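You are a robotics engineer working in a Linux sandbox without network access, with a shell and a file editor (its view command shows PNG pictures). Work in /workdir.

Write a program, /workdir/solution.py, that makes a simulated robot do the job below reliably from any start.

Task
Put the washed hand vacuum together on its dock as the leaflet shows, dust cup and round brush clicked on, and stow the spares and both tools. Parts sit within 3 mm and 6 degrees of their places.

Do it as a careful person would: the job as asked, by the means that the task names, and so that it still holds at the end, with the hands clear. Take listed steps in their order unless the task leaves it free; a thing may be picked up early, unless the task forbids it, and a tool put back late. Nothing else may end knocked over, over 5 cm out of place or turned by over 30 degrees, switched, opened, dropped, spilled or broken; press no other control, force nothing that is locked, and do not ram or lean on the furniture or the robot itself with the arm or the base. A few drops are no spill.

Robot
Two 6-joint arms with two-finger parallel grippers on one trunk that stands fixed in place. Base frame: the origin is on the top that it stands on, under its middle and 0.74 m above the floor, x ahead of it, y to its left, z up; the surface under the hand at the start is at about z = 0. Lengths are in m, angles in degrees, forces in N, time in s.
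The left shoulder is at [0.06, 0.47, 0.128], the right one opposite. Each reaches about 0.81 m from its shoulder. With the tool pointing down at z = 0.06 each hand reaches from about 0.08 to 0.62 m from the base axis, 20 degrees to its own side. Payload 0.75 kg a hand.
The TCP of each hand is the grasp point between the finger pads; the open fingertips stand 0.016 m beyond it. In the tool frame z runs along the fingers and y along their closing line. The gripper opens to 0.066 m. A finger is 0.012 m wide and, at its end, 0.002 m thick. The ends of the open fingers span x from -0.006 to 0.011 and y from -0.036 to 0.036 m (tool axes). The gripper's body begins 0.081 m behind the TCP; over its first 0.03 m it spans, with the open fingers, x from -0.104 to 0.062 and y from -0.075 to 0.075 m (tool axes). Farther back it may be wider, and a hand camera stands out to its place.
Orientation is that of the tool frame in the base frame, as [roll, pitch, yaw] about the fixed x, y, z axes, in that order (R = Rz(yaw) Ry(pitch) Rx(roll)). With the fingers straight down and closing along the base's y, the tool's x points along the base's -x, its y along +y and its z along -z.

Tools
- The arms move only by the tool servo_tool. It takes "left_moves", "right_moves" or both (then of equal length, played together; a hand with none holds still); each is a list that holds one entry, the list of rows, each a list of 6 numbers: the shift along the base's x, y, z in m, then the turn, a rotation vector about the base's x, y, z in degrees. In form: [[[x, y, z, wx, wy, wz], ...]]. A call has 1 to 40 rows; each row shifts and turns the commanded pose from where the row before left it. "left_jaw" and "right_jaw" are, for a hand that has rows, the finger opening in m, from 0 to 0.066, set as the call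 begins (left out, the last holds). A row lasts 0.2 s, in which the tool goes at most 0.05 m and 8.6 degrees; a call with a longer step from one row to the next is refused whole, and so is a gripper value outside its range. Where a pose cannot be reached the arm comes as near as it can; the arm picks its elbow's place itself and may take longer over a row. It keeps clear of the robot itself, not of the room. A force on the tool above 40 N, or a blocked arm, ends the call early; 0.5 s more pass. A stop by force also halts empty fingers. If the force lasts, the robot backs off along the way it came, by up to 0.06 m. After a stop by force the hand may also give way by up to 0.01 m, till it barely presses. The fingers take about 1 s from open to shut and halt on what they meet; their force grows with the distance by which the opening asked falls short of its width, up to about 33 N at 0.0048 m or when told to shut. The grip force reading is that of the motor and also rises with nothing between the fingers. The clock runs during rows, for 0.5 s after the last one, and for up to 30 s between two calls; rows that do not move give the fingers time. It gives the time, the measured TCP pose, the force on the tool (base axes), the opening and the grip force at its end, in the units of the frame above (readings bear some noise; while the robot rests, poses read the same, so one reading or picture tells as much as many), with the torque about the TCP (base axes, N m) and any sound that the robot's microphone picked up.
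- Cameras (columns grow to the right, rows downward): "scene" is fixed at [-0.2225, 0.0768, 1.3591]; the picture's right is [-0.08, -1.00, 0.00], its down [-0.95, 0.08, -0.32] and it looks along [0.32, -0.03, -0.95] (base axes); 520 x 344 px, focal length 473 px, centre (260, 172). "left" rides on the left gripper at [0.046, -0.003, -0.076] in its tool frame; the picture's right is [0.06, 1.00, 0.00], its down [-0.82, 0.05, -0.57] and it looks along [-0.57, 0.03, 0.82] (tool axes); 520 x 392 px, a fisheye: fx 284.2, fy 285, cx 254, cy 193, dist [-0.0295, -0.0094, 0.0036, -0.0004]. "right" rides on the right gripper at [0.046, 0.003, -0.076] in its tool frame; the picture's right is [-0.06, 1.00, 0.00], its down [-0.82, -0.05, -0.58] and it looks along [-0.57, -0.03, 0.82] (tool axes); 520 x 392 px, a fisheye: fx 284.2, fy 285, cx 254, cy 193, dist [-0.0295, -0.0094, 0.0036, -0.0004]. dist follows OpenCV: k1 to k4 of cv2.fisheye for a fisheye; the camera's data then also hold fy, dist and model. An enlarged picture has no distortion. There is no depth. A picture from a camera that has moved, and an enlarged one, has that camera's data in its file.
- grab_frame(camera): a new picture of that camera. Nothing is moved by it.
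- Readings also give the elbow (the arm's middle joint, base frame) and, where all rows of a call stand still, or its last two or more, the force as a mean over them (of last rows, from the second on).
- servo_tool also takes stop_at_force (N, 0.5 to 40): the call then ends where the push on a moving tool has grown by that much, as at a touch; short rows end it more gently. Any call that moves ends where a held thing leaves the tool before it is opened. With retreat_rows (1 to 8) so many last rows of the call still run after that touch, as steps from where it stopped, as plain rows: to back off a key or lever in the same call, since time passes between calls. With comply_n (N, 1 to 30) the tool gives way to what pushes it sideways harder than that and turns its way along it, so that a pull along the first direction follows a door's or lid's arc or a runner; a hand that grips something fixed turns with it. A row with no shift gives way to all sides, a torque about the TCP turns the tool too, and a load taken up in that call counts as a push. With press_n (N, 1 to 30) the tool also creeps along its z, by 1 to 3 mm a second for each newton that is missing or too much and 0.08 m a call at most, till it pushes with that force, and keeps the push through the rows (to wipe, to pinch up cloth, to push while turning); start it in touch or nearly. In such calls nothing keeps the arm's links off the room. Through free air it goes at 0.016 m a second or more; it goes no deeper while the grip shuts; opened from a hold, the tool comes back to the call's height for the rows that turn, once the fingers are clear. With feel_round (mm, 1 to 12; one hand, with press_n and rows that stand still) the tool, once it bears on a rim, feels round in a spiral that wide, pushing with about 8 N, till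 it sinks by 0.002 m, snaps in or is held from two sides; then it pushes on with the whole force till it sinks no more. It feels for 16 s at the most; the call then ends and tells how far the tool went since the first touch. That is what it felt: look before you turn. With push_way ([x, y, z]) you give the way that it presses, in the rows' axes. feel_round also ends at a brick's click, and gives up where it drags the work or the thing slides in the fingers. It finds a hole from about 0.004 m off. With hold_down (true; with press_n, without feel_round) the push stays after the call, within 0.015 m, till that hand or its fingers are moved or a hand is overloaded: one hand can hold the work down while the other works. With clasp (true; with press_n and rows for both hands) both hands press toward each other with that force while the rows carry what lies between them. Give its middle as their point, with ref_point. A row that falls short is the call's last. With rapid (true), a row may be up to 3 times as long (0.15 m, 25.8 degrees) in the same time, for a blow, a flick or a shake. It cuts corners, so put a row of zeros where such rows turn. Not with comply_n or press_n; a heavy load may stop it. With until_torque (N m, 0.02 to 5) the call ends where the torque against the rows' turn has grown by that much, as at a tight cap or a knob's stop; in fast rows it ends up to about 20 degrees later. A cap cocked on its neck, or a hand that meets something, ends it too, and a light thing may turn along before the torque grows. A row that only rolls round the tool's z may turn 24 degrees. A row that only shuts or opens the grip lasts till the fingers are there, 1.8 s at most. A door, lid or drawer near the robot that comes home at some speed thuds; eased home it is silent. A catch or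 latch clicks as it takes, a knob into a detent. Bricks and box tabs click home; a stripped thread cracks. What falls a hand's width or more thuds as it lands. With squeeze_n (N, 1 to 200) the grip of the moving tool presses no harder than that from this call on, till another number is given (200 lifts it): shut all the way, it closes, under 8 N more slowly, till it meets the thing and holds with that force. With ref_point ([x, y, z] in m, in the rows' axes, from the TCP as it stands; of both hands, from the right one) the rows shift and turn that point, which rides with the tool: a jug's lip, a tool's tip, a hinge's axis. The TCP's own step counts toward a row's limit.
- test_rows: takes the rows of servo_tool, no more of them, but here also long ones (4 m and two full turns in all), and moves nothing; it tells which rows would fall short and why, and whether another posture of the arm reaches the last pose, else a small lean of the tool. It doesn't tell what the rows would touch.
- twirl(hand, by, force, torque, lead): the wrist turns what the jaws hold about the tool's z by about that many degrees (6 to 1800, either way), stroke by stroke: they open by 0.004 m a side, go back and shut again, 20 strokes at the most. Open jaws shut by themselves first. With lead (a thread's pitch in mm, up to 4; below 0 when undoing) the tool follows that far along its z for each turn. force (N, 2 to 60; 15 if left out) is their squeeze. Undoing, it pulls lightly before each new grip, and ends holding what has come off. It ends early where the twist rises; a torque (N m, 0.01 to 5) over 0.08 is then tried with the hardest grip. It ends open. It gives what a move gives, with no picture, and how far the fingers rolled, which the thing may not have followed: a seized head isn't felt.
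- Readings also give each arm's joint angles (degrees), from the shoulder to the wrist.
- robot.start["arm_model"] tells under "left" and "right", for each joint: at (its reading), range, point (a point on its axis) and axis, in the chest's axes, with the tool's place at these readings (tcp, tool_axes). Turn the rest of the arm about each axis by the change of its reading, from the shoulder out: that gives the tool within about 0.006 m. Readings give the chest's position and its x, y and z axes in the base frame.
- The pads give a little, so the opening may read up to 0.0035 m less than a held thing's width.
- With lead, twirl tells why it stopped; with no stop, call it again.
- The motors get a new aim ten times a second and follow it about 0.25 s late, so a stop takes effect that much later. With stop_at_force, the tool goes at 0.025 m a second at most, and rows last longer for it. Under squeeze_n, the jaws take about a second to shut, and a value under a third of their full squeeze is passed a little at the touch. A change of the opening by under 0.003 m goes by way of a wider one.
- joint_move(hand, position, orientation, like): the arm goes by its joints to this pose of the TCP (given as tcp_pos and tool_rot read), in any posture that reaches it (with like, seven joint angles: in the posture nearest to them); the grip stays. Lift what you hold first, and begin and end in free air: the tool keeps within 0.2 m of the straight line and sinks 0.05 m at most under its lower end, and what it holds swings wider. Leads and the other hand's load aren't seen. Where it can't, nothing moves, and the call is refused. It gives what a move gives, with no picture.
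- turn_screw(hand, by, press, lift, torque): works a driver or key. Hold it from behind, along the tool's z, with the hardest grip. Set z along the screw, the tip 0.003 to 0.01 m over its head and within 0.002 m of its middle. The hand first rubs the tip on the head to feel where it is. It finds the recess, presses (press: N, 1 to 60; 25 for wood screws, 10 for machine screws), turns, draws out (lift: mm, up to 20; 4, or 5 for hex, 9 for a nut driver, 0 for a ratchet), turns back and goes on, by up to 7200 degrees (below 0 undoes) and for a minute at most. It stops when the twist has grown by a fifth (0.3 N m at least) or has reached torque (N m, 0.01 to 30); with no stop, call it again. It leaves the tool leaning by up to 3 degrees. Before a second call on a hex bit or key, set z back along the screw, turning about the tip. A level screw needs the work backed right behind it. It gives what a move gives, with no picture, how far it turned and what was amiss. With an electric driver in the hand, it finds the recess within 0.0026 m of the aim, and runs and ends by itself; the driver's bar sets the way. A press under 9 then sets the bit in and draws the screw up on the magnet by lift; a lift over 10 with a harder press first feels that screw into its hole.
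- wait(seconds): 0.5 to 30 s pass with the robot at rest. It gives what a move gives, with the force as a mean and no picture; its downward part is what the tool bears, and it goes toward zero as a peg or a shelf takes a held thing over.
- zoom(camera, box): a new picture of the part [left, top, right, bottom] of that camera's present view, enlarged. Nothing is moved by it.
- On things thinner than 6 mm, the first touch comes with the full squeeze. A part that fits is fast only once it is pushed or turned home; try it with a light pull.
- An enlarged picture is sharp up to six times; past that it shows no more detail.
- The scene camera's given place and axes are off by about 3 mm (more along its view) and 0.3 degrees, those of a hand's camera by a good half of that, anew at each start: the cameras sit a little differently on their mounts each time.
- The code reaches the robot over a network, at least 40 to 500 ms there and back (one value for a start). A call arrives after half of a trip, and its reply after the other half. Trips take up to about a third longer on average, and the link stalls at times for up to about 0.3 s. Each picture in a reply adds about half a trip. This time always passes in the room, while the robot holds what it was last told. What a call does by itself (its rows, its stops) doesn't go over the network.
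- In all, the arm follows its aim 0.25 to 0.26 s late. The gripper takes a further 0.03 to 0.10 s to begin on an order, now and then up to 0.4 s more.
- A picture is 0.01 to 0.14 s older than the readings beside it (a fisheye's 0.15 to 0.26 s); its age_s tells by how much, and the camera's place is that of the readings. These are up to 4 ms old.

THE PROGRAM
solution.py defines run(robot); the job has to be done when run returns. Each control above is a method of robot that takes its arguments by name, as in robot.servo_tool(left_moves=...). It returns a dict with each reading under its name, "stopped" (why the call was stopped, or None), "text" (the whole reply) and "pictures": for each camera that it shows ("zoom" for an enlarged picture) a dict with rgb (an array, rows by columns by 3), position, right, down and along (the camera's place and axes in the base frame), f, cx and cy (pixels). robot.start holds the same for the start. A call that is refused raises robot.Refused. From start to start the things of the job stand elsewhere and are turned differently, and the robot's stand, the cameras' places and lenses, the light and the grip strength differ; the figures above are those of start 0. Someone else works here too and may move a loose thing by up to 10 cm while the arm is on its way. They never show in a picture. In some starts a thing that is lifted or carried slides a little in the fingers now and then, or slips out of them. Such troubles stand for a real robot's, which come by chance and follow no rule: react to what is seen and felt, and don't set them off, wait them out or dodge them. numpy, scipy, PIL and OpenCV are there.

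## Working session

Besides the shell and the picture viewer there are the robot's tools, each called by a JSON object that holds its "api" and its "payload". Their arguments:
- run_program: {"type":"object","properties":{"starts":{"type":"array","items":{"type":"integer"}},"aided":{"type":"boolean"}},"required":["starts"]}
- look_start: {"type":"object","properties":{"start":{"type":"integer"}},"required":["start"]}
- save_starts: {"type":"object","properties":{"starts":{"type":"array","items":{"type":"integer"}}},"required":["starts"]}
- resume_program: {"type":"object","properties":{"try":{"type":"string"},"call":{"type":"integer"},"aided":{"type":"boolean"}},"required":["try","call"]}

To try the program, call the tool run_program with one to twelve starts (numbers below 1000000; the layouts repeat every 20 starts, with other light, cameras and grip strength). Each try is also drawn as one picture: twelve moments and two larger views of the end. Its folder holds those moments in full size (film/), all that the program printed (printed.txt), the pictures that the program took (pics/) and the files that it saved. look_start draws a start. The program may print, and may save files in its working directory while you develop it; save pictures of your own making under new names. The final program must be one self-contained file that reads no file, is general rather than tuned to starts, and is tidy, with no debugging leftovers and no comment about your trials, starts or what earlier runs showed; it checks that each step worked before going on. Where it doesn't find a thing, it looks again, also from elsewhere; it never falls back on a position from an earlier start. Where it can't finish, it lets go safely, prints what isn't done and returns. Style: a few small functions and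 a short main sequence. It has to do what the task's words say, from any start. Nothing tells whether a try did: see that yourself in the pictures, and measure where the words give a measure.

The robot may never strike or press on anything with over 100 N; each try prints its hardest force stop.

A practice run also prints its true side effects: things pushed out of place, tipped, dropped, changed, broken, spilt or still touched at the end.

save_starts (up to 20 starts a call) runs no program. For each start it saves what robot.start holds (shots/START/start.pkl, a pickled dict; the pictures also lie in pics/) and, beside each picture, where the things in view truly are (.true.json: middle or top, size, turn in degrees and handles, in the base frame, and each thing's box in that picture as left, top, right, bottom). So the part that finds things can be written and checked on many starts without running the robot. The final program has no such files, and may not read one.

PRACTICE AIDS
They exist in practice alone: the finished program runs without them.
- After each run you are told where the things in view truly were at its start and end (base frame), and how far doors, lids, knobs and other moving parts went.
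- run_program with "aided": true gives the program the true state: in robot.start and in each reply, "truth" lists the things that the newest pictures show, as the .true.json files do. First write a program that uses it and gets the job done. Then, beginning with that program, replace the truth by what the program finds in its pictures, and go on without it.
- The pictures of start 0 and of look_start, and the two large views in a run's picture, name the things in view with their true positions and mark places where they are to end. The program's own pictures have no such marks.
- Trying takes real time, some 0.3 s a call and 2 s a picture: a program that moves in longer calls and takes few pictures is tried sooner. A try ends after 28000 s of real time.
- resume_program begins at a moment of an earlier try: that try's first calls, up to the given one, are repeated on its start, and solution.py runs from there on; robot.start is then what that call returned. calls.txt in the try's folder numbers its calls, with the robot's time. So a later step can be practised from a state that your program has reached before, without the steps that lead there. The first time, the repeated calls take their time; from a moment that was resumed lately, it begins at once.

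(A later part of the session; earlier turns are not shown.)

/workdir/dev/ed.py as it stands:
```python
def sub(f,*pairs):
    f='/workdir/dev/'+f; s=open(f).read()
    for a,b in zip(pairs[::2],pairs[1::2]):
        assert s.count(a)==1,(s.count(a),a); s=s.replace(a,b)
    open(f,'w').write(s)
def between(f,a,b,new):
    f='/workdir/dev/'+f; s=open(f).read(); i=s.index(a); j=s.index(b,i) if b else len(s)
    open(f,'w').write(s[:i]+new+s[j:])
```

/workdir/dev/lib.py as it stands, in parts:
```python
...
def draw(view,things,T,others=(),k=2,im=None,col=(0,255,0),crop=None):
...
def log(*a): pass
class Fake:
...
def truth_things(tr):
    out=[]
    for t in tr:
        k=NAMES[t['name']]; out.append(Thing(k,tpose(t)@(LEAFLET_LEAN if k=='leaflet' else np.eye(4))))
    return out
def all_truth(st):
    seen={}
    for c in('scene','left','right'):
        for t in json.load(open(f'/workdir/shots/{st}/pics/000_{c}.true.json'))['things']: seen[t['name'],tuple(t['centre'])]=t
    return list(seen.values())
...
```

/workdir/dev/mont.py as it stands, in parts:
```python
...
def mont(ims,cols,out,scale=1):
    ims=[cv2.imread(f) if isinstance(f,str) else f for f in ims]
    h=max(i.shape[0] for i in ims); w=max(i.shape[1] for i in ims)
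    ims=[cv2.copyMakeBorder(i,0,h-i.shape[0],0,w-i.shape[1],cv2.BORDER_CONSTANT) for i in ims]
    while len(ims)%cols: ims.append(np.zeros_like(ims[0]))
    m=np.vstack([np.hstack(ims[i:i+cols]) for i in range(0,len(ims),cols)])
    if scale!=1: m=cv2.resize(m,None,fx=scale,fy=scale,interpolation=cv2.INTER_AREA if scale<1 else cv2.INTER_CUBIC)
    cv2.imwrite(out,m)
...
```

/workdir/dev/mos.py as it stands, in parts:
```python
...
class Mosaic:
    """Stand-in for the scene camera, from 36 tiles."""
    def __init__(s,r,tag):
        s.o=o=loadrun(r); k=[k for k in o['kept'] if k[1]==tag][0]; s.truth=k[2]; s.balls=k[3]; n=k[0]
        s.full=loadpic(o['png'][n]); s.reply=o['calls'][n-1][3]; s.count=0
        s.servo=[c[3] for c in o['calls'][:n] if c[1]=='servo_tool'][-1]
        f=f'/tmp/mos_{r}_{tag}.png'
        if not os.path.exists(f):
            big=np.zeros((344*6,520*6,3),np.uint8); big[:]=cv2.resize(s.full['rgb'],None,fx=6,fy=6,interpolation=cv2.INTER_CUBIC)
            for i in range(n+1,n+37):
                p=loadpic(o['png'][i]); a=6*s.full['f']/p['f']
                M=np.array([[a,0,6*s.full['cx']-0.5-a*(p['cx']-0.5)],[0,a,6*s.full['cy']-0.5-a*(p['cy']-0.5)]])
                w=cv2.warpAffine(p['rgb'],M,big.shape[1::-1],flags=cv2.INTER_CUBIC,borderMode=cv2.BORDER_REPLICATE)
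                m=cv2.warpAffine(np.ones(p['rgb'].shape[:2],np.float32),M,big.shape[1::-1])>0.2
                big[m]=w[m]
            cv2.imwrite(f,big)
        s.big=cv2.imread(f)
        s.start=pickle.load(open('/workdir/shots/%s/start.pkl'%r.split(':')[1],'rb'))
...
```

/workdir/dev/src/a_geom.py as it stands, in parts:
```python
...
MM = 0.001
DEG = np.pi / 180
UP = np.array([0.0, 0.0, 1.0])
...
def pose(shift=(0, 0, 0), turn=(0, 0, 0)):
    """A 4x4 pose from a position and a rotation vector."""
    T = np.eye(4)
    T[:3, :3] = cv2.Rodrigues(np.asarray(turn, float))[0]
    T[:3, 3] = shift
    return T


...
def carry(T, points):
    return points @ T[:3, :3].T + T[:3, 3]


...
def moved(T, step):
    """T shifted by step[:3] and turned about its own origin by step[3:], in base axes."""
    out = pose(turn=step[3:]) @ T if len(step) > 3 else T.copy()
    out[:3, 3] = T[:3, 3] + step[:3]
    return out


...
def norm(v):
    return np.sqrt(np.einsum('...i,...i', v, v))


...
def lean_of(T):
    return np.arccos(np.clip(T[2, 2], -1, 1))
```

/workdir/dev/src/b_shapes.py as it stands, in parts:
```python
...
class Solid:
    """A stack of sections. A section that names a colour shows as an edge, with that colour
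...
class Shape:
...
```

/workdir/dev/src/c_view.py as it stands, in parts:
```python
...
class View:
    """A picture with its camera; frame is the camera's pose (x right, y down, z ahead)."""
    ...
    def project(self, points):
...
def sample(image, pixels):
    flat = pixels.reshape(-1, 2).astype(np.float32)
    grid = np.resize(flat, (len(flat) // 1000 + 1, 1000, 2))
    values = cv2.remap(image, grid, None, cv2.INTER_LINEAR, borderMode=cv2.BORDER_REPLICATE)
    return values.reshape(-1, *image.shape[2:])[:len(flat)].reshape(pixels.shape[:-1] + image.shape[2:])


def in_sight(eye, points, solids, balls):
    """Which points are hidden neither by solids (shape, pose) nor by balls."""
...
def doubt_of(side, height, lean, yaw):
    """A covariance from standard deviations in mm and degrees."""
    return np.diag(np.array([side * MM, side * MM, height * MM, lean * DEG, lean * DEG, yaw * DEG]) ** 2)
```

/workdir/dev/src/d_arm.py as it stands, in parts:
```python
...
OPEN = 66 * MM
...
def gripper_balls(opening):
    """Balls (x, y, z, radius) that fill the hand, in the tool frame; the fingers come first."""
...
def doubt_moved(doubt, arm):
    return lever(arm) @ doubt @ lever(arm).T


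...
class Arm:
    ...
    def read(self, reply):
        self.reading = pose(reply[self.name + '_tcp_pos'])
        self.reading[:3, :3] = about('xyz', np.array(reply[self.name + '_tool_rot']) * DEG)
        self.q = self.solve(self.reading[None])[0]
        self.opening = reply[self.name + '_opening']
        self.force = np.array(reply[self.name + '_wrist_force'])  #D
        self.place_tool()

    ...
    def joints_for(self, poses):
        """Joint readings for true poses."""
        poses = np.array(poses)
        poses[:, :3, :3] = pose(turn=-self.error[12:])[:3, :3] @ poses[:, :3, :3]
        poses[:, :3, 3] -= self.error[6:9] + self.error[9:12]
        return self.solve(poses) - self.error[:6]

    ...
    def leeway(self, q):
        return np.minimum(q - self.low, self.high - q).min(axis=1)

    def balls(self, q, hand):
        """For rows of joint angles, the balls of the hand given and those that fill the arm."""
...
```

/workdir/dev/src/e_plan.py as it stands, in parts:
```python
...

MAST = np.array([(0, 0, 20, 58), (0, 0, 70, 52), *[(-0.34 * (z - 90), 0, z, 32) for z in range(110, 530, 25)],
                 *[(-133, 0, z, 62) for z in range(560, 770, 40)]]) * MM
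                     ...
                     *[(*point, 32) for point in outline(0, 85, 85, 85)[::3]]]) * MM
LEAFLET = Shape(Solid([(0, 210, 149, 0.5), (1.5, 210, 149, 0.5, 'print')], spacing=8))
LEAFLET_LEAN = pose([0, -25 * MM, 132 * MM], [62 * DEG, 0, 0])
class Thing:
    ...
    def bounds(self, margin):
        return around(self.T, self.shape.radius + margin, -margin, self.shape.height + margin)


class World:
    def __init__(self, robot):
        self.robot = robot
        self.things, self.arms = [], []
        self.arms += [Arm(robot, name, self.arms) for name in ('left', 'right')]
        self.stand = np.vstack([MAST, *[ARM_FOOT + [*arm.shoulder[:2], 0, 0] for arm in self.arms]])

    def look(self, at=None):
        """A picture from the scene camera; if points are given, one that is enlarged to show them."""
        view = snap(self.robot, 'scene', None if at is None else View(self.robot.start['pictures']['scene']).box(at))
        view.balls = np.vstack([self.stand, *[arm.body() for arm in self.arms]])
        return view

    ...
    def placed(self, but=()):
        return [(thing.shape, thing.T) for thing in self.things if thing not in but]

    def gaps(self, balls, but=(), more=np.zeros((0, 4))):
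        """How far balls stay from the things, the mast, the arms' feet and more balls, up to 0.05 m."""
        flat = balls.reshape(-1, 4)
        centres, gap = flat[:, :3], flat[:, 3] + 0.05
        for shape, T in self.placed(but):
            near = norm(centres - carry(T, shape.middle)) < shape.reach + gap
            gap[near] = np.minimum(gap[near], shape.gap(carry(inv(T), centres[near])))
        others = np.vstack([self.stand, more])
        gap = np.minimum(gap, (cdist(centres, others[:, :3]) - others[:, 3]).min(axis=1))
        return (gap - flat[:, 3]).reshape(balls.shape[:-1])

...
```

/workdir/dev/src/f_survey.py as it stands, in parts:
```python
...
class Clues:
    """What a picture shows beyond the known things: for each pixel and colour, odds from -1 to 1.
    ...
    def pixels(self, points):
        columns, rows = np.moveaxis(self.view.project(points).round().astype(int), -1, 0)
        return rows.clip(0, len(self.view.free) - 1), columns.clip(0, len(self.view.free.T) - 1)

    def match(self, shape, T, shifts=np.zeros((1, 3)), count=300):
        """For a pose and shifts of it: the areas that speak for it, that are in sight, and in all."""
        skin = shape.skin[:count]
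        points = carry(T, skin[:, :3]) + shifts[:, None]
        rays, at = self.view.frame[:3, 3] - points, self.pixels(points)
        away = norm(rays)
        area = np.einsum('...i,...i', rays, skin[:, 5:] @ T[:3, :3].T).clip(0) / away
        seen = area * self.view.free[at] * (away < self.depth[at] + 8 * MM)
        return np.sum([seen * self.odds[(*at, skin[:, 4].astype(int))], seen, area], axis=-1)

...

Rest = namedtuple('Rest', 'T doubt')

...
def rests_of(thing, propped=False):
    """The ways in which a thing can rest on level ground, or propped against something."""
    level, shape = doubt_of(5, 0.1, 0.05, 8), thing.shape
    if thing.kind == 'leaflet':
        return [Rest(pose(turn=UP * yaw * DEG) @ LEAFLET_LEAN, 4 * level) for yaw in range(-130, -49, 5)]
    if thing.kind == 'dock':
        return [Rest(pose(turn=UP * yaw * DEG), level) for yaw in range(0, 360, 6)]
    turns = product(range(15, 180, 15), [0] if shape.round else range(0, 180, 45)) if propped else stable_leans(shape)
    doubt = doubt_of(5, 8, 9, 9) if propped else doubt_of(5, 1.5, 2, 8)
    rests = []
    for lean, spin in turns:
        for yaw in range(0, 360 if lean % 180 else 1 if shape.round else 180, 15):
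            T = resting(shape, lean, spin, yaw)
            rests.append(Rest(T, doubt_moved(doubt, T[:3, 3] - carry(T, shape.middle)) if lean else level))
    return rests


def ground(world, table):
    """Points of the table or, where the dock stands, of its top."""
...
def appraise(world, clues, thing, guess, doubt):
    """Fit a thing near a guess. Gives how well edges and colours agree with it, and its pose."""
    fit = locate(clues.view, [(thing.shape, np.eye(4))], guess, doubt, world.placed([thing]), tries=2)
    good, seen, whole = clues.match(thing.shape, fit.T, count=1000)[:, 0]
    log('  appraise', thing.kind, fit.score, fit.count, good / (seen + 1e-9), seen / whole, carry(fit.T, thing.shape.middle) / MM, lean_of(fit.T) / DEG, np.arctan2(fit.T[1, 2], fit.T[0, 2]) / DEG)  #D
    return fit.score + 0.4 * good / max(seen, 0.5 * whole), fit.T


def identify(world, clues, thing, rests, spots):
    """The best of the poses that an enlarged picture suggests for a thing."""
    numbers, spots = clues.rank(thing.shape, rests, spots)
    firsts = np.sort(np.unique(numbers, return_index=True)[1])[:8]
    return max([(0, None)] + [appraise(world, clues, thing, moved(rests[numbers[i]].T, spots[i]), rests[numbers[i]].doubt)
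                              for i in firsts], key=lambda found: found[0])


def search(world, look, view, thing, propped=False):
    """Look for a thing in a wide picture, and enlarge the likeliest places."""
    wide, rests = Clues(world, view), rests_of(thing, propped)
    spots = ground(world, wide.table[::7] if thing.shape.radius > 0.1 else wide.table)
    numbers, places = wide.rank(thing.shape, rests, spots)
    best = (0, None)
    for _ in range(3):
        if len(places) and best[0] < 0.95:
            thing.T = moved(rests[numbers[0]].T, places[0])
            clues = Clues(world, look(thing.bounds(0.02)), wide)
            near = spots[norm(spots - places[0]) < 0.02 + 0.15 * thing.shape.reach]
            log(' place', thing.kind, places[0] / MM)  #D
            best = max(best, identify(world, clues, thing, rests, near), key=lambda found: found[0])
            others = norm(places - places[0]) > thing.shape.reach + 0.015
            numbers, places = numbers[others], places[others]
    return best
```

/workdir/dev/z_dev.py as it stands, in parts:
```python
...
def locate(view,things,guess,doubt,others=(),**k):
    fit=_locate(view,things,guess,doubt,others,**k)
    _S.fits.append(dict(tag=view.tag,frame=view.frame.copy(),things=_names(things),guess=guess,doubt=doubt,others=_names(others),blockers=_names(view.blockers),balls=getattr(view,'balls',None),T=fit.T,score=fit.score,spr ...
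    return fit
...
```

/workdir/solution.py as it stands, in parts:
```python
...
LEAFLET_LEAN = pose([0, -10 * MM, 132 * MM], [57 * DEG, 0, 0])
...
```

View /tmp/m.png

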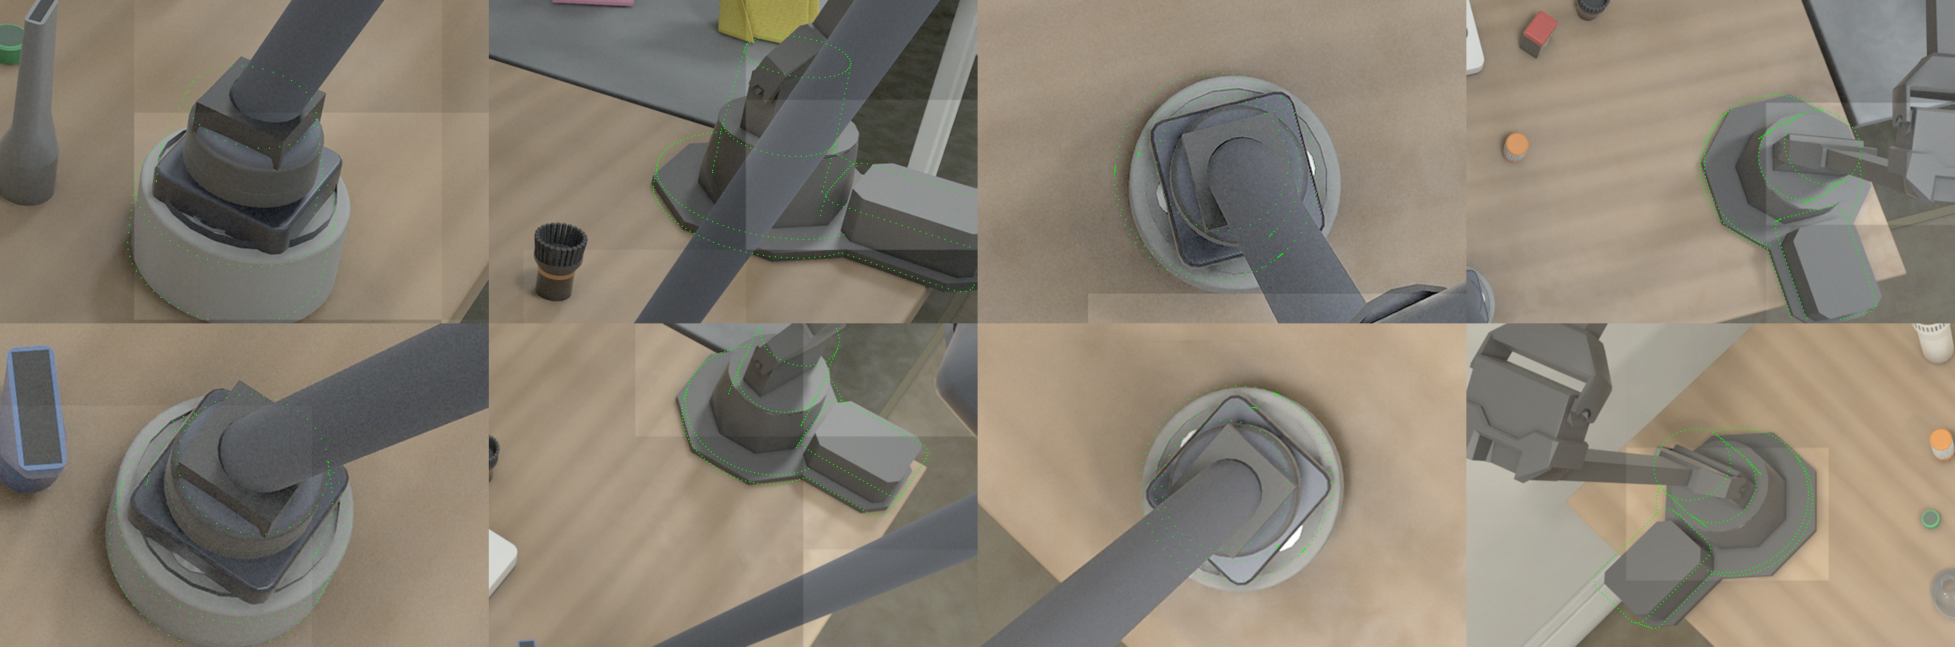

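```bash
cd /workdir/dev; cat > /tmp/e.py <<'E'
import sys; sys.path.insert(0,'/workdir/dev')
from ed import *
between('src/e_plan.py',"MAST = np","LEAFLET = Shape","""MAST = np.array([*[(-0.34 * (z - 90), 0, z, 28) for z in range(110, 530, 20)],
                 *[(-133, 0, z, 62) for z in range(560, 770, 40)]]) * MM
MAST_FOOT = Shape(Solid([(0, 49, 'drab'), (48, 49), (65, 44), (68, 34), (105, 30)], spacing=3))
ARM_FOOT = Shape(Solid([(0, 105, 'drab'), (13, 105)], spacing=5),
                 Solid([(0, 67, 'drab'), (80, 57), (90, 45), (165, 45)], spacing=5),
                 Solid([(0, 70, 47, 15, 'drab'), (55, 70, 47, 15)], x=-132, spacing=5))
""")
sub('src/e_plan.py',"        self.stand = np.vstack([MAST, *[ARM_FOOT + [*arm.shoulder[:2], 0, 0] for arm in self.arms]])\n",
"        self.feet = [(MAST_FOOT, pose())] + [(ARM_FOOT, pose(arm.shoulder * [1, 1, 0])) for arm in self.arms]\n",
"np.vstack([self.stand, *[arm","np.vstack([MAST, *[arm","np.vstack([self.stand, more])","np.vstack([MAST, more])",
"for thing in self.things if thing not in but]","for thing in self.things if thing not in but] + self.feet",
"from the things, the mast, the arms' feet and more balls","from the things, the robot's stand and more balls")
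between('src/f_survey.py',"    def match(self","Rest = namedtuple",'''    def tally(self, shape, T, shifts=np.zeros((1, 3)), count=1000, size=1):
        """For a pose and shifts of it, these areas of a shape: what speaks for it less what speaks
        against it, what speaks at all, what is in sight, and all."""
        skin = shape.skin[:count]
        points = carry(T, shape.middle + size * (skin[:, :3] - shape.middle)) + shifts[:, None]
        rays, at = self.view.frame[:3, 3] - points, self.pixels(points)
        away = norm(rays)
        area = np.einsum('...i,...i', rays, skin[:, 5:] @ T[:3, :3].T).clip(0) / away
        seen = area * self.view.free[at] * (away < self.depth[at] + 8 * MM)
        odds = self.odds[(*at, skin[:, 4].astype(int))]
        return np.sum([seen * odds, seen * abs(odds), seen, area], axis=-1)

    def match(self, shape, T, shifts=np.zeros((1, 3)), count=1000):
        """How far the picture has a shape's colours within its outline and not beyond (1 at best)."""
        good, telling, _, whole = self.tally(shape, T, shifts, count)
        beyond = self.tally(shape, T, shifts, count, 1.5)[0].clip(0)
        return (good - beyond) / (0.8 * telling + 0.2 * whole), telling

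    def rank(self, shape, rests, spots):
        """The numbers of rests, and the spots for them, that the colours speak for; the best first."""
        promise = cv2.dilate(self.odds[..., np.unique(shape.skin[:, 4]).astype(int)].max(axis=-1), np.ones((5, 5)))
        found = []
        for number, rest in enumerate(rests):
            core = carry(rest.T, shape.skin[:60, :3])
            core = core.mean(axis=0), core[np.argsort(core[:, 2])[:20]].mean(axis=0)
            near = spots[promise[self.pixels(spots[:, None] + core)].max(axis=1) > 0.7]
            for count, kept in ((16, 800), (70, 60)):
                near = near[np.argsort(-self.tally(shape, rest.T, near, count)[0])[:kept]]
            match, area = self.match(shape, rest.T, near, 250)
            found.append(np.c_[match * area ** 0.3, np.full(len(near), number), near][match > 0.15])
        found = np.vstack(found)
        found = found[np.argsort(-found[:, 0])]
        return found[:, 1].astype(int), found[:, 2:]


''')
between('src/f_survey.py',"    good, seen, whole = clues.match","def identify",'''    match = clues.match(thing.shape, fit.T)[0][0]
    log('  appraise', thing.kind, fit.score, fit.count, match, carry(fit.T, thing.shape.middle) / MM, lean_of(fit.T) / DEG, np.arctan2(fit.T[1, 2], fit.T[0, 2]) / DEG)  #D
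    return fit.score + 0.4 * match, fit.T


''')
E
python3 /tmp/e.py; export OPENBLAS_NUM_THREADS=1; timeout 500 python3 -u t_find.py before > /tmp/b.txt 2>&1 & timeout 500 python3 -u t_find.py after > /tmp/a.txt 2>&1; wait; cat /tmp/b.txt /tmp/a.txt
```

```text
16:20 | lea 0.77 | doc 1.18 | mot 1.04 | bat 0.88 | uph 1.11 | fil 1.09 | fil 1.06 | dis 1.32 | bru 0.87 | cup 0.86 | cre 1.02 | gua 0.79 t 26 z 18
16:21 | lea 0.50 BAD(293,0,0) | doc 0.63 | mot 0.41 BAD(551,88,0) | bat 1.21 | uph 1.28 | fil 1.03 | fil 0.35 BAD(581,90,0) | dis 0.85 | bru 1.18 | cup 0.60 BAD(459,88,0) | cre 0.55 BAD(440,97,80) | gua 0.93 t 37 z 25
16:22 | lea 0.94 | doc 1.09 | mot 0.94 | bat 0.88 | uph 1.16 | fil 0.97 | fil 0.98 | dis 1.20 | bru 0.80 | cup 0.90 | cre 1.05 | gua 0.95 t 26 z 16
16:23 | lea 0.95 | doc 1.13 | mot 1.08 | bat 0.87 | uph 1.15 | fil 1.06 | fil 1.02 | dis 1.21 | bru 0.93 | cup 0.93 | cre 1.12 | gua 0.81 t 29 z 19
16:24 | lea 0.96 | doc 1.18 | mot 0.81 | bat 0.84 | uph 1.24 | fil 0.98 BAD(7,178,0) | fil 0.98 | dis 1.27 | bru 0.91 | cup 0.91 | cre 1.08 | gua 0.86 t 31 z 21
16:25 | lea 0.95 | doc 1.06 | mot 0.46 BAD(61,0,0) | bat 1.06 | uph 1.12 | fil 0.99 | fil 0.98 | dis 0.74 BAD(6,90,0) | bru 0.91 | cup 0.63 | cre 0.99 | gua 0.85 t 29 z 19
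16:26 | lea 0.95 | doc 1.14 | mot 1.04 | bat 0.72 | uph 1.27 | fil 1.01 | fil 1.00 | dis 1.22 | bru 0.80 BAD(5,170,0) | cup 0.84 | cre 1.01 | gua 0.89 t 24 z 18
16:27 | lea 0.96 | doc 1.22 | mot 0.52 BAD(165,179,0) | bat 1.01 | uph 1.26 | fil 1.03 | fil 0.93 | dis 1.22 | bru 1.02 | cup 0.91 | cre 1.07 | gua 0.97 t 25 z 20
16:28 | lea 0.97 | doc 1.14 | mot 0.91 | bat 0.85 | uph 1.11 | fil 1.02 | fil 1.03 | dis 1.21 | bru 0.92 | cup 0.91 | cre 1.08 | gua 0.48 BAD(11,89,0) t 23 z 18
16:49 | lea 1.10 | doc 1.22 | mot 1.00 | bat 0.85 | uph 1.16 | fil 1.00 | fil 1.02 | dis 1.25 | bru 1.01 | cup 0.85 | cre 1.13 | gua 0.96 t 21 z 15
16:20 | lea 0.78 | doc 1.17 | mot 1.04 | bat 0.88 | uph 1.14 | fil 1.08 | fil 1.07 | dis 1.34 | bru 0.86 | cup 0.86 | cre 1.03 | gua 0.77 t 26 z 18
16:21 | lea 0.62 BAD(24,0,0) | doc 0.80 | mot 0.95 | bat 1.21 | uph 1.28 | fil 1.02 | fil 0.35 BAD(580,88,0) | dis 1.21 | bru 1.18 | cup 0.62 BAD(508,1,0) | cre 0.52 BAD(642,6,0) | gua 0.50 BAD(319,90,0) t 39 z 25
16:22 | lea 0.94 | doc 1.08 | mot 0.94 | bat 1.05 | uph 1.11 | fil 0.98 | fil 0.99 | dis 1.20 | bru 0.80 | cup 0.90 | cre 1.03 | gua 0.94 t 27 z 19
16:23 | lea 0.95 | doc 1.13 | mot 1.09 | bat 0.86 | uph 1.15 | fil 1.07 | fil 1.04 | dis 1.21 | bru 0.92 | cup 0.93 | cre 1.09 | gua 0.74 BAD(9,92,0) t 28 z 20
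16:24 | lea 0.96 | doc 1.18 | mot 1.18 | bat 0.84 | uph 1.24 | fil 1.27 | fil 0.98 | dis 1.26 | bru 1.05 | cup 0.91 | cre 1.08 | gua 0.86 t 28 z 18
16:25 | lea 0.95 | doc 1.06 | mot 0.47 BAD(76,88,0) | bat 1.06 | uph 1.12 | fil 0.99 | fil 0.98 | dis 1.22 | bru 0.95 | cup 0.66 | cre 1.05 | gua 0.85 t 28 z 17
16:26 | lea 0.95 | doc 1.14 | mot 1.04 | bat 0.74 BAD(21,85,0) | uph 1.27 | fil 1.00 | fil 1.00 | dis 0.98 BAD(6,177,0) | bru 0.81 | cup 0.84 | cre 1.01 | gua 0.84 t 25 z 17
16:27 | lea 0.96 | doc 1.22 | mot 0.46 BAD(132,87,0) | bat 0.99 | uph 1.27 | fil 1.03 | fil 0.93 | dis 1.02 BAD(6,176,0) | bru 1.01 | cup 0.89 | cre 1.09 | gua 0.99 t 26 z 20
16:28 | lea 0.97 | doc 1.14 | mot 0.92 | bat 0.80 | uph 1.36 | fil 1.01 | fil 1.03 | dis 1.21 | bru 0.91 | cup 0.90 | cre 1.16 | gua 0.47 BAD(14,89,0) t 24 z 19
16:49 | lea 1.10 | doc 1.21 | mot 0.99 | bat 0.83 | uph 0.94 | fil 1.23 | fil 1.01 | dis 1.26 | bru 1.01 | cup 0.86 | cre 1.13 | gua 0.55 BAD(9,89,0) t 23 z 17
```

```bash
cd /workdir/dev; cat > /tmp/e.py <<'E'
import sys; sys.path.insert(0,'/workdir/dev')
from ed import *
sub('mos.py',"big[m]=w[m]","big[m]=(w[m]*(big[m].mean()/w[m].mean())).clip(0,255)")
sub('src/f_survey.py',"'Rest', 'T doubt'","'Rest', 'side T doubt'",
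"Rest(pose(turn=UP * yaw * DEG) @ LEAFLET_LEAN","Rest(0, pose(turn=UP * yaw * DEG) @ LEAFLET_LEAN",
"Rest(pose(turn=UP * yaw * DEG), level)","Rest(yaw // 180, pose(turn=UP * yaw * DEG), level)",
"            rests.append(Rest(T, doubt_moved(doubt, T[:3, 3] - carry(T, shape.middle)) if lean else level))",
"            foot = T[:3, 3] - carry(T, shape.middle)\n            rests.append(Rest((lean, spin), T, doubt_moved(doubt, foot) if lean else level))")
between('src/f_survey.py',"    numbers, spots = clues.rank","def search",'''    numbers, spots = clues.rank(thing.shape, rests, spots)
    found, sides = [(0, None)], []
    for i in np.sort(np.unique(numbers, return_index=True)[1]):
        rest = rests[numbers[i]]
        if sides.count(rest.side) < 3 and len(sides) < 15:
            sides.append(rest.side)
            found.append(appraise(world, clues, thing, moved(rest.T, spots[i]), rest.doubt))
    return max(found, key=lambda found: found[0])


''')
E
python3 /tmp/e.py; rm /tmp/mos_*; export OPENBLAS_NUM_THREADS=1; timeout 500 python3 -u t_find.py before > /tmp/b.txt 2>&1 & timeout 500 python3 -u t_find.py after > /tmp/a.txt 2>&1; wait; cat /tmp/b.txt /tmp/a.txt | sed -E 's/\| [a-z]{3} (1\.[0-9]+|0\.[89][0-9]) ([|t])/\2/g; s/\| [a-z]{3} (1\.[0-9]+|0\.[89][0-9]) ([|t])/\2/g'
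```

```text
16:20 | lea 0.77 | uph 1.11 | bru 0.86 | gua 0.78 t 26 z 18
16:21 | lea 0.50 BAD(293,0,0) | doc 0.40 BAD(375,0,86) | mot 0.40 BAD(522,85,0) | fil 0.36 BAD(564,89,0) | cup 0.61 BAD(418,88,0) | cre 0.55 BAD(440,97,80) | gua 0.71 BAD(318,89,0) t 36 z 25
16:22 | bat 0.89 | dis 1.20 | gua 0.95 t 27 z 18
16:23 | bat 0.86 | dis 1.19 | gua 0.80 t 29 z 19
16:24 | bat 0.84 | fil 0.98 BAD(7,178,0) | cup 0.91 t 29 z 21
16:25 | mot 0.47 BAD(61,0,0) | fil 0.99 | cup 0.66 t 31 z 19
16:26 | lea 0.74 | bat 0.72 | dis 1.22 | gua 0.88 t 27 z 18
16:27 | mot 0.52 BAD(165,179,0) | fil 0.93 | cre 1.07 t 27 z 20
16:28 | bat 0.86 | dis 1.20 | gua 0.98 BAD(6,179,0) t 26 z 18
16:49 | bat 0.85 | dis 1.25 | gua 0.97 t 27 z 15
16:20 | lea 0.78 | uph 1.13 | bru 0.85 | gua 0.77 t 27 z 18
16:21 | lea 0.57 BAD(19,0,3) | doc 0.47 BAD(11,0,7) | mot 0.39 BAD(179,86,0) | fil 0.36 BAD(274,91,0) | bru 0.45 BAD(322,81,0) | cup 0.63 BAD(508,1,0) | cre 0.52 BAD(76,81,0) | gua 0.67 BAD(276,90,0) t 39 z 27
16:22 | bat 1.06 | dis 1.21 | gua 0.93 t 26 z 19
16:23 | bat 0.85 | dis 1.21 | gua 0.87 t 29 z 20
16:24 | bat 0.84 | dis 1.26 | bru 0.67 t 28 z 20
16:25 | mot 0.48 BAD(76,88,0) | fil 0.99 | cup 0.66 t 28 z 18
16:26 | lea 0.74 | uph 1.27 | bru 0.80 t 25 z 18
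16:27 | mot 0.47 BAD(132,88,0) | fil 0.94 | cre 1.10 t 26 z 21
16:28 | bat 0.80 | dis 1.21 | gua 0.95 BAD(7,179,0) t 25 z 19
16:49 | bat 0.83 | dis 1.25 | gua 0.55 BAD(9,89,0) t 25 z 17
```

```bash
cd /workdir/dev; export OPENBLAS_NUM_THREADS=1; cat > dbg_find.py <<'E'
from mos import *
import lib
np.set_printoptions(precision=0)
ims=[]
for spec in sys.argv[1:]:
    r,tag,kind=spec.split(','); m=Mosaic(r,tag); w=World(m)
    for a in w.arms: a.read(m.servo)
    v=w.look(); tr=truth_things(m.truth)+[t for t in truth_things(all_truth(r[3:])) if t.kind=='leaflet']
    for t in tr:
        if STOCK.index(t.kind)<STOCK.index(kind):
            t.T=locate(w.look(t.bounds(0.02)),[(t.shape,np.eye(4))],t.T,doubt_of(5,0.1,0.1,1)).T; w.things.append(t)
    t=[t for t in tr if t.kind==kind][0]; wide=Clues(w,v); rests=rests_of(t); spots=ground(w,wide.table); T0=t.T; mid=t.middle
    n,p=wide.rank(t.shape,rests,spots[::7] if t.shape.radius>0.1 else spots); good=np.flatnonzero(norm((p-T0[:3,3])[:,:2])<0.015+0.1*t.shape.reach)
    print(spec,'rank',good[:3],len(n),'first',p[:1]/MM,T0[:3,3]/MM,'match at truth %.2f'%wide.match(t.shape,T0)[0][0],wide.table.min(0)/MM,wide.table.max(0)/MM)
    c=Clues(w,w.look(t.bounds(0.02)),wide); L=[]
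    lib.log=lambda *a: L.append((a[2]+0.4*a[4],' '.join('%.2f'%x if isinstance(x,(float,np.floating)) else str(x) for x in a)))
    appraise(w,c,t,T0,rests[0].doubt); print(' TRUE',L.pop()[1])
    merit,T=identify(w,c,t,rests,spots[norm((spots-T0[:3,3])[:,:2])<0.02+0.15*t.shape.reach]); print('\n'.join(l[1] for l in sorted(L)[::-1][:3]))
    ims.append(draw(c.view,[(t.shape,np.eye(4))],T if T is not None else T0,w.placed()))
    col=int(np.bincount(t.shape.skin[:,4].astype(int)).argmax())
    ims.append(cv2.resize(np.dstack([c.odds[...,col]*127+128]*2+[np.isfinite(c.depth)*128]).astype(np.uint8),None,fx=2,fy=2))
mont(ims,4,'/tmp/m.png',0.45)
E
python3 dbg_find.py 16:25,before,motor 16:27,before,motor 16:28,before,guard 16:49,after,guard 16:21,before,dock 16:21,before,leaflet
```

```text
16:25,before,motor rank [123 139 147] 832 first [[280. 320.   0.]] [219. 308.   0.] match at truth 0.68 [ -92. -576.    0.] [692. 584.   0.]
 TRUE   appraise motor 0.54 368 0.79 [222. 309.  67.] 0.07 61.40
  appraise motor 0.54 369 0.78 [222. 309.  67.] 0.07 60.18
  appraise motor 0.26 340 0.44 [221. 314.  66.] 178.74 -119.28
  appraise motor 0.14 320 0.56 [263. 322.  26.] 86.55 -164.98
16:27,before,motor rank [13 41 44] 641 first [[520. 192.   0.]] [477. 181.   0.] match at truth 0.59 [ -44. -600.    0.] [716. 592.   0.]
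 TRUE   appraise motor 0.70 373 0.58 [477. 187.  67.] 0.07 -106.39
  appraise motor 0.69 375 0.56 [477. 187.  67.] 0.07 -106.46
  appraise motor 0.29 347 0.28 [482. 191.  66.] 179.80 -38.35
  appraise motor 0.20 315 0.25 [517. 178.  26.] 86.06 162.53
16:28,before,guard rank [0 1 2] 1532 first [[  84. -124.    0.]] [  88. -127.    0.] match at truth 0.32 [ -52. -600.    0.] [716. 592.   0.]
 TRUE   appraise guard 0.73 162 0.43 [  82. -130.   26.] 0.02 0.07
  appraise guard 0.79 168 0.49 [  82. -129.   26.] 179.46 129.81
  appraise guard 0.73 162 0.47 [  82. -130.   26.] 0.02 5.33
  appraise guard 0.18 108 0.55 [  90. -129.   19.] 89.30 -165.47
16:49,after,guard rank [0 1 2] 1546 first [[36. 72.  0.]] [36. 81. -5.] match at truth 0.57 [-120. -512.    0.] [624. 564.   0.]
 TRUE   appraise guard 0.28 162 0.49 [38. 84. 21.] 0.00 42.36
  appraise guard 0.28 191 0.49 [37. 85. 26.] 179.16 131.96
  appraise guard 0.28 162 0.47 [37. 85. 26.] 0.00 -67.67
  appraise guard 0.28 169 0.33 [30. 57. 20.] 90.96 -85.93
16:21,before,dock rank [0 1 2] 2384 first [[348.  32.   0.]] [330.  50.   0.] match at truth 0.57 [-104. -568.    0.] [676. 480.   0.]
 TRUE   appraise dock 0.40 476 0.56 [326.  47.  26.] 0.00 114.56
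  appraise dock 0.40 476 0.56 [326.  47.  26.] 0.00 -101.91
  appraise dock 0.17 368 0.52 [352.  43.  26.] 0.00 60.09
  appraise dock 0.22 462 0.37 [329.   5.  26.] 0.01 -14.43
16:21,before,leaflet rank [123 167 374] 679 first [[320. 144.   0.]] [521. -69. 132.] match at truth 0.35 [-104. -568.    0.] [676. 480.   0.]
 TRUE   appraise leaflet 0.45 122 0.37 [518. -78. 132.] 61.95 -171.46
  appraise leaflet 0.18 216 0.37 [ 468. -113.  132.] 62.02 -151.33
  appraise leaflet 0.16 203 0.34 [ 474. -101.  132.] 62.01 -154.78
  appraise leaflet 0.18 269 0.15 [ 478. -147.  132.] 62.03 -138.79
```

View /tmp/m.png

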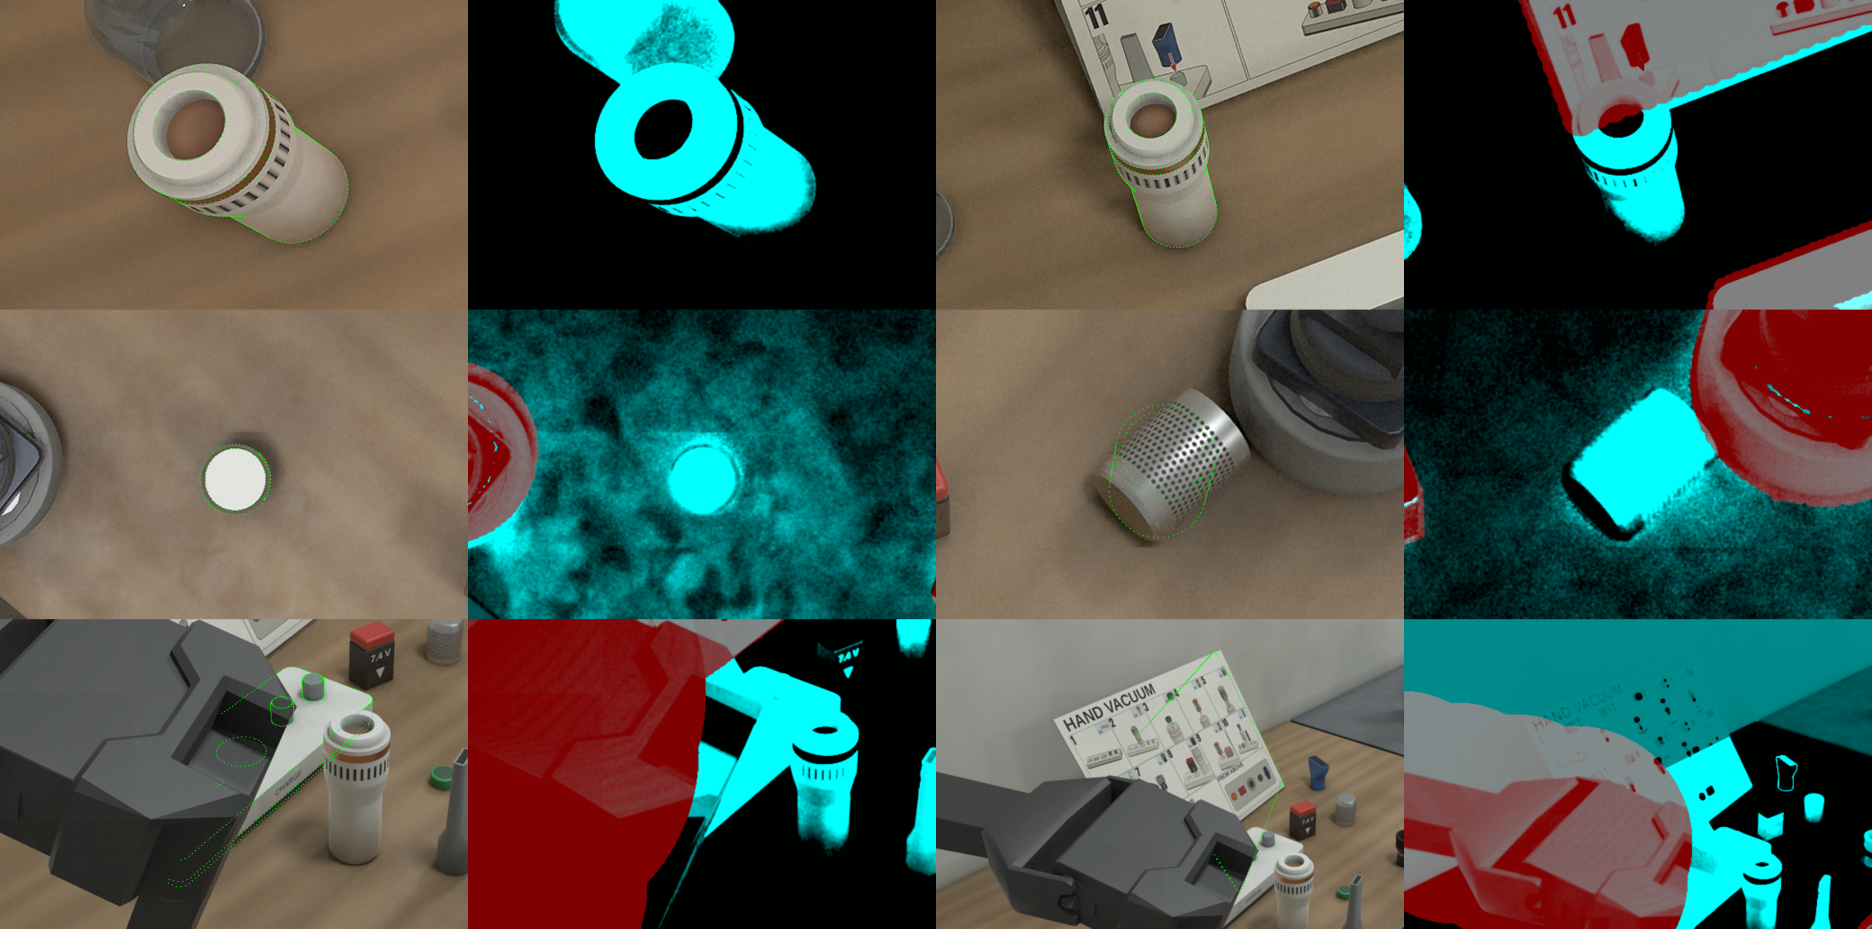

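```bash
cd /workdir/dev; export OPENBLAS_NUM_THREADS=1; cat > /tmp/a.py <<'E'
import sys; sys.path.insert(0,'/workdir/dev')
from mos import *
G=np.array([(x,y,0.03) for x in np.arange(0.05,0.56,0.02) for y in np.arange(-0.36,0.37,0.02)])
opts=[(20,.25,.25),(20,.15,.22),(50,.15,.22),(90,.13,.22),(10,.45,.2),(-10,.25,.25)]
for s in [*range(29),49,*range(30,40)]:
    w=World(Fake(s)); v=View(w.robot.start['pictures']['scene']); eye=v.frame[:3,3]
    for a in w.arms:
        out=[]; lw=[]
        for sw,r,h in opts:
            g=pose(a.shoulder*[1,1,0],UP*sw*DEG*np.sign(a.shoulder[1]))@pose([r,0,h],[0,np.pi,0]); q=a.joints_for([g]); lw.append(int(a.leeway(q)[0]/DEG))
            out.append(int(100*(1-in_sight(eye,G,[],a.balls(q,gripper_balls(OPEN))[0]+[0,0,0,.01]).mean())))
        if out[0]>5: print(s,a.name,eye.round(2),out)
    o=1-(sample(v.free,v.project(G))>.99).mean()
    if o>0.01: print(s,'outside %.2f'%o)
print(lw)
E
python3 /tmp/a.py
```

```text
1 right [-0.1  -0.62  1.19] [6, 4, 6, 15, 1, 15]
4 outside 0.03
6 right [-0.56 -0.74  0.63] [15, 30, 29, 22, 7, 13]
9 right [-0.27 -0.57  0.88] [14, 17, 26, 31, 1, 13]
9 outside 0.03
13 outside 0.02
20 outside 0.03
21 left [-0.23  0.61  0.62] [38, 74, 83, 59, 6, 31]
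21 outside 0.02
49 outside 0.03
39 right [-0.53 -1.05  1.22] [31, 40, 41, 36, 14, 28]
[32, 31, 31, 29, 35, 32]
```

```bash
cd /workdir/dev; export OPENBLAS_NUM_THREADS=1; sed -i 's/^opts=.*/opts=[(20,.25,.25),(12,.38,.23),(12,.4,.2),(10,.42,.2),(10,.45,.2)]/; s/if out\[0\]>5/if max(out)>5/; /outside/d' /tmp/a.py; python3 /tmp/a.py; cat > /tmp/b.py <<'E'
import sys; sys.path.insert(0,'/workdir/dev')
from mos import *
for s in range(20):
    w=World(Fake(s)); v=View(w.robot.start['pictures']['scene']); c=Clues(w,v); L=[t for t in all_truth(s) if t['name']=='leaflet']
    print(s,c.table.min(0)[:2],c.table.max(0)[:2],L[0]['centre'][:2] if L else None,[a.tool[:3,3].round(2).tolist() for a in w.arms])
E
python3 /tmp/b.py
```

```text
1 right [-0.1  -0.62  1.19] [6, 3, 2, 2, 1]
6 right [-0.56 -0.74  0.63] [15, 9, 9, 8, 7]
9 right [-0.27 -0.57  0.88] [14, 4, 3, 3, 1]
21 left [-0.23  0.61  0.62] [38, 10, 9, 8, 6]
39 right [-0.53 -1.05  1.22] [31, 19, 18, 16, 14]
[32, 35, 39, 38, 35]
0 [-0.096 -0.568] [0.692 0.596] [0.583, 0.04] [[0.34, 0.11, 0.22], [0.37, -0.2, 0.22]]
1 [-0.096 -0.568] [0.688 0.596] [0.546, -0.066] [[0.35, 0.08, 0.22], [0.36, -0.21, 0.22]]
2 [-0.04  -0.516] [0.716 0.596] [0.618, 0.103] [[0.32, 0.15, 0.26], [0.33, -0.12, 0.22]]
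3 [-0.088 -0.6  ] [0.688 0.544] [0.583, -0.06] [[0.34, 0.09, 0.22], [0.3, -0.19, 0.26]]
4 [-0.1   -0.408] [0.672 0.596] [0.564, 0.016] [[0.34, 0.11, 0.22], [0.32, -0.16, 0.25]]
5 [-0.1   -0.568] [0.684 0.596] [0.573, -0.004] [[0.29, 0.05, 0.27], [0.36, -0.21, 0.22]]
6 [-0.104 -0.54 ] [0.684 0.596] [0.576, 0.015] [[0.38, 0.34, 0.27], [0.34, -0.09, 0.22]]
7 [-0.052 -0.6  ] [0.716 0.588] [0.633, -0.01] [[0.34, 0.11, 0.26], [0.32, -0.15, 0.22]]
8 [-0.044 -0.6  ] [0.716 0.596] [0.621, -0.036] [[0.33, 0.12, 0.25], [0.34, -0.24, 0.25]]
9 [-0.12  -0.524] [0.636 0.596] [0.52, 0.12] [[0.35, 0.35, 0.3], [0.4, -0.47, 0.21]]
10 [-0.096 -0.512] [0.692 0.596] [0.56, 0.04] [[0.29, 0.21, 0.29], [0.29, -0.02, 0.22]]
11 [-0.12  -0.556] [0.628 0.592] [0.52, -0.138] [[0.34, 0.08, 0.22], [0.38, -0.23, 0.23]]
12 [-0.044 -0.516] [0.716 0.596] [0.632, 0.1] [[0.35, 0.08, 0.22], [0.31, -0.18, 0.3]]
13 [-0.044 -0.52 ] [0.716 0.596] [0.623, 0.125] [[0.33, 0.13, 0.22], [0.31, -0.17, 0.26]]
14 [-0.096 -0.572] [0.688 0.596] [0.572, 0.029] [[0.32, 0.15, 0.22], [0.4, -0.47, 0.22]]
15 [-0.052 -0.6  ] [0.716 0.596] [0.633, -0.01] [[0.35, 0.08, 0.22], [0.32, -0.16, 0.22]]
16 [-0.096 -0.564] [0.688 0.596] [0.583, 0.04] [[0.31, 0.18, 0.29], [0.27, -0.1, 0.28]]
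17 [-0.052 -0.532] [0.716 0.596] [0.557, 0.107] [[0.32, 0.15, 0.22], [0.32, -0.15, 0.26]]
18 [-0.084 -0.564] [0.68  0.524] [0.586, 0.042] [[0.32, 0.15, 0.28], [0.34, -0.11, 0.22]]
19 [-0.048 -0.6  ] [0.716 0.584] [0.624, -0.012] [[0.37, 0.19, 0.22], [0.37, -0.19, 0.22]]
```

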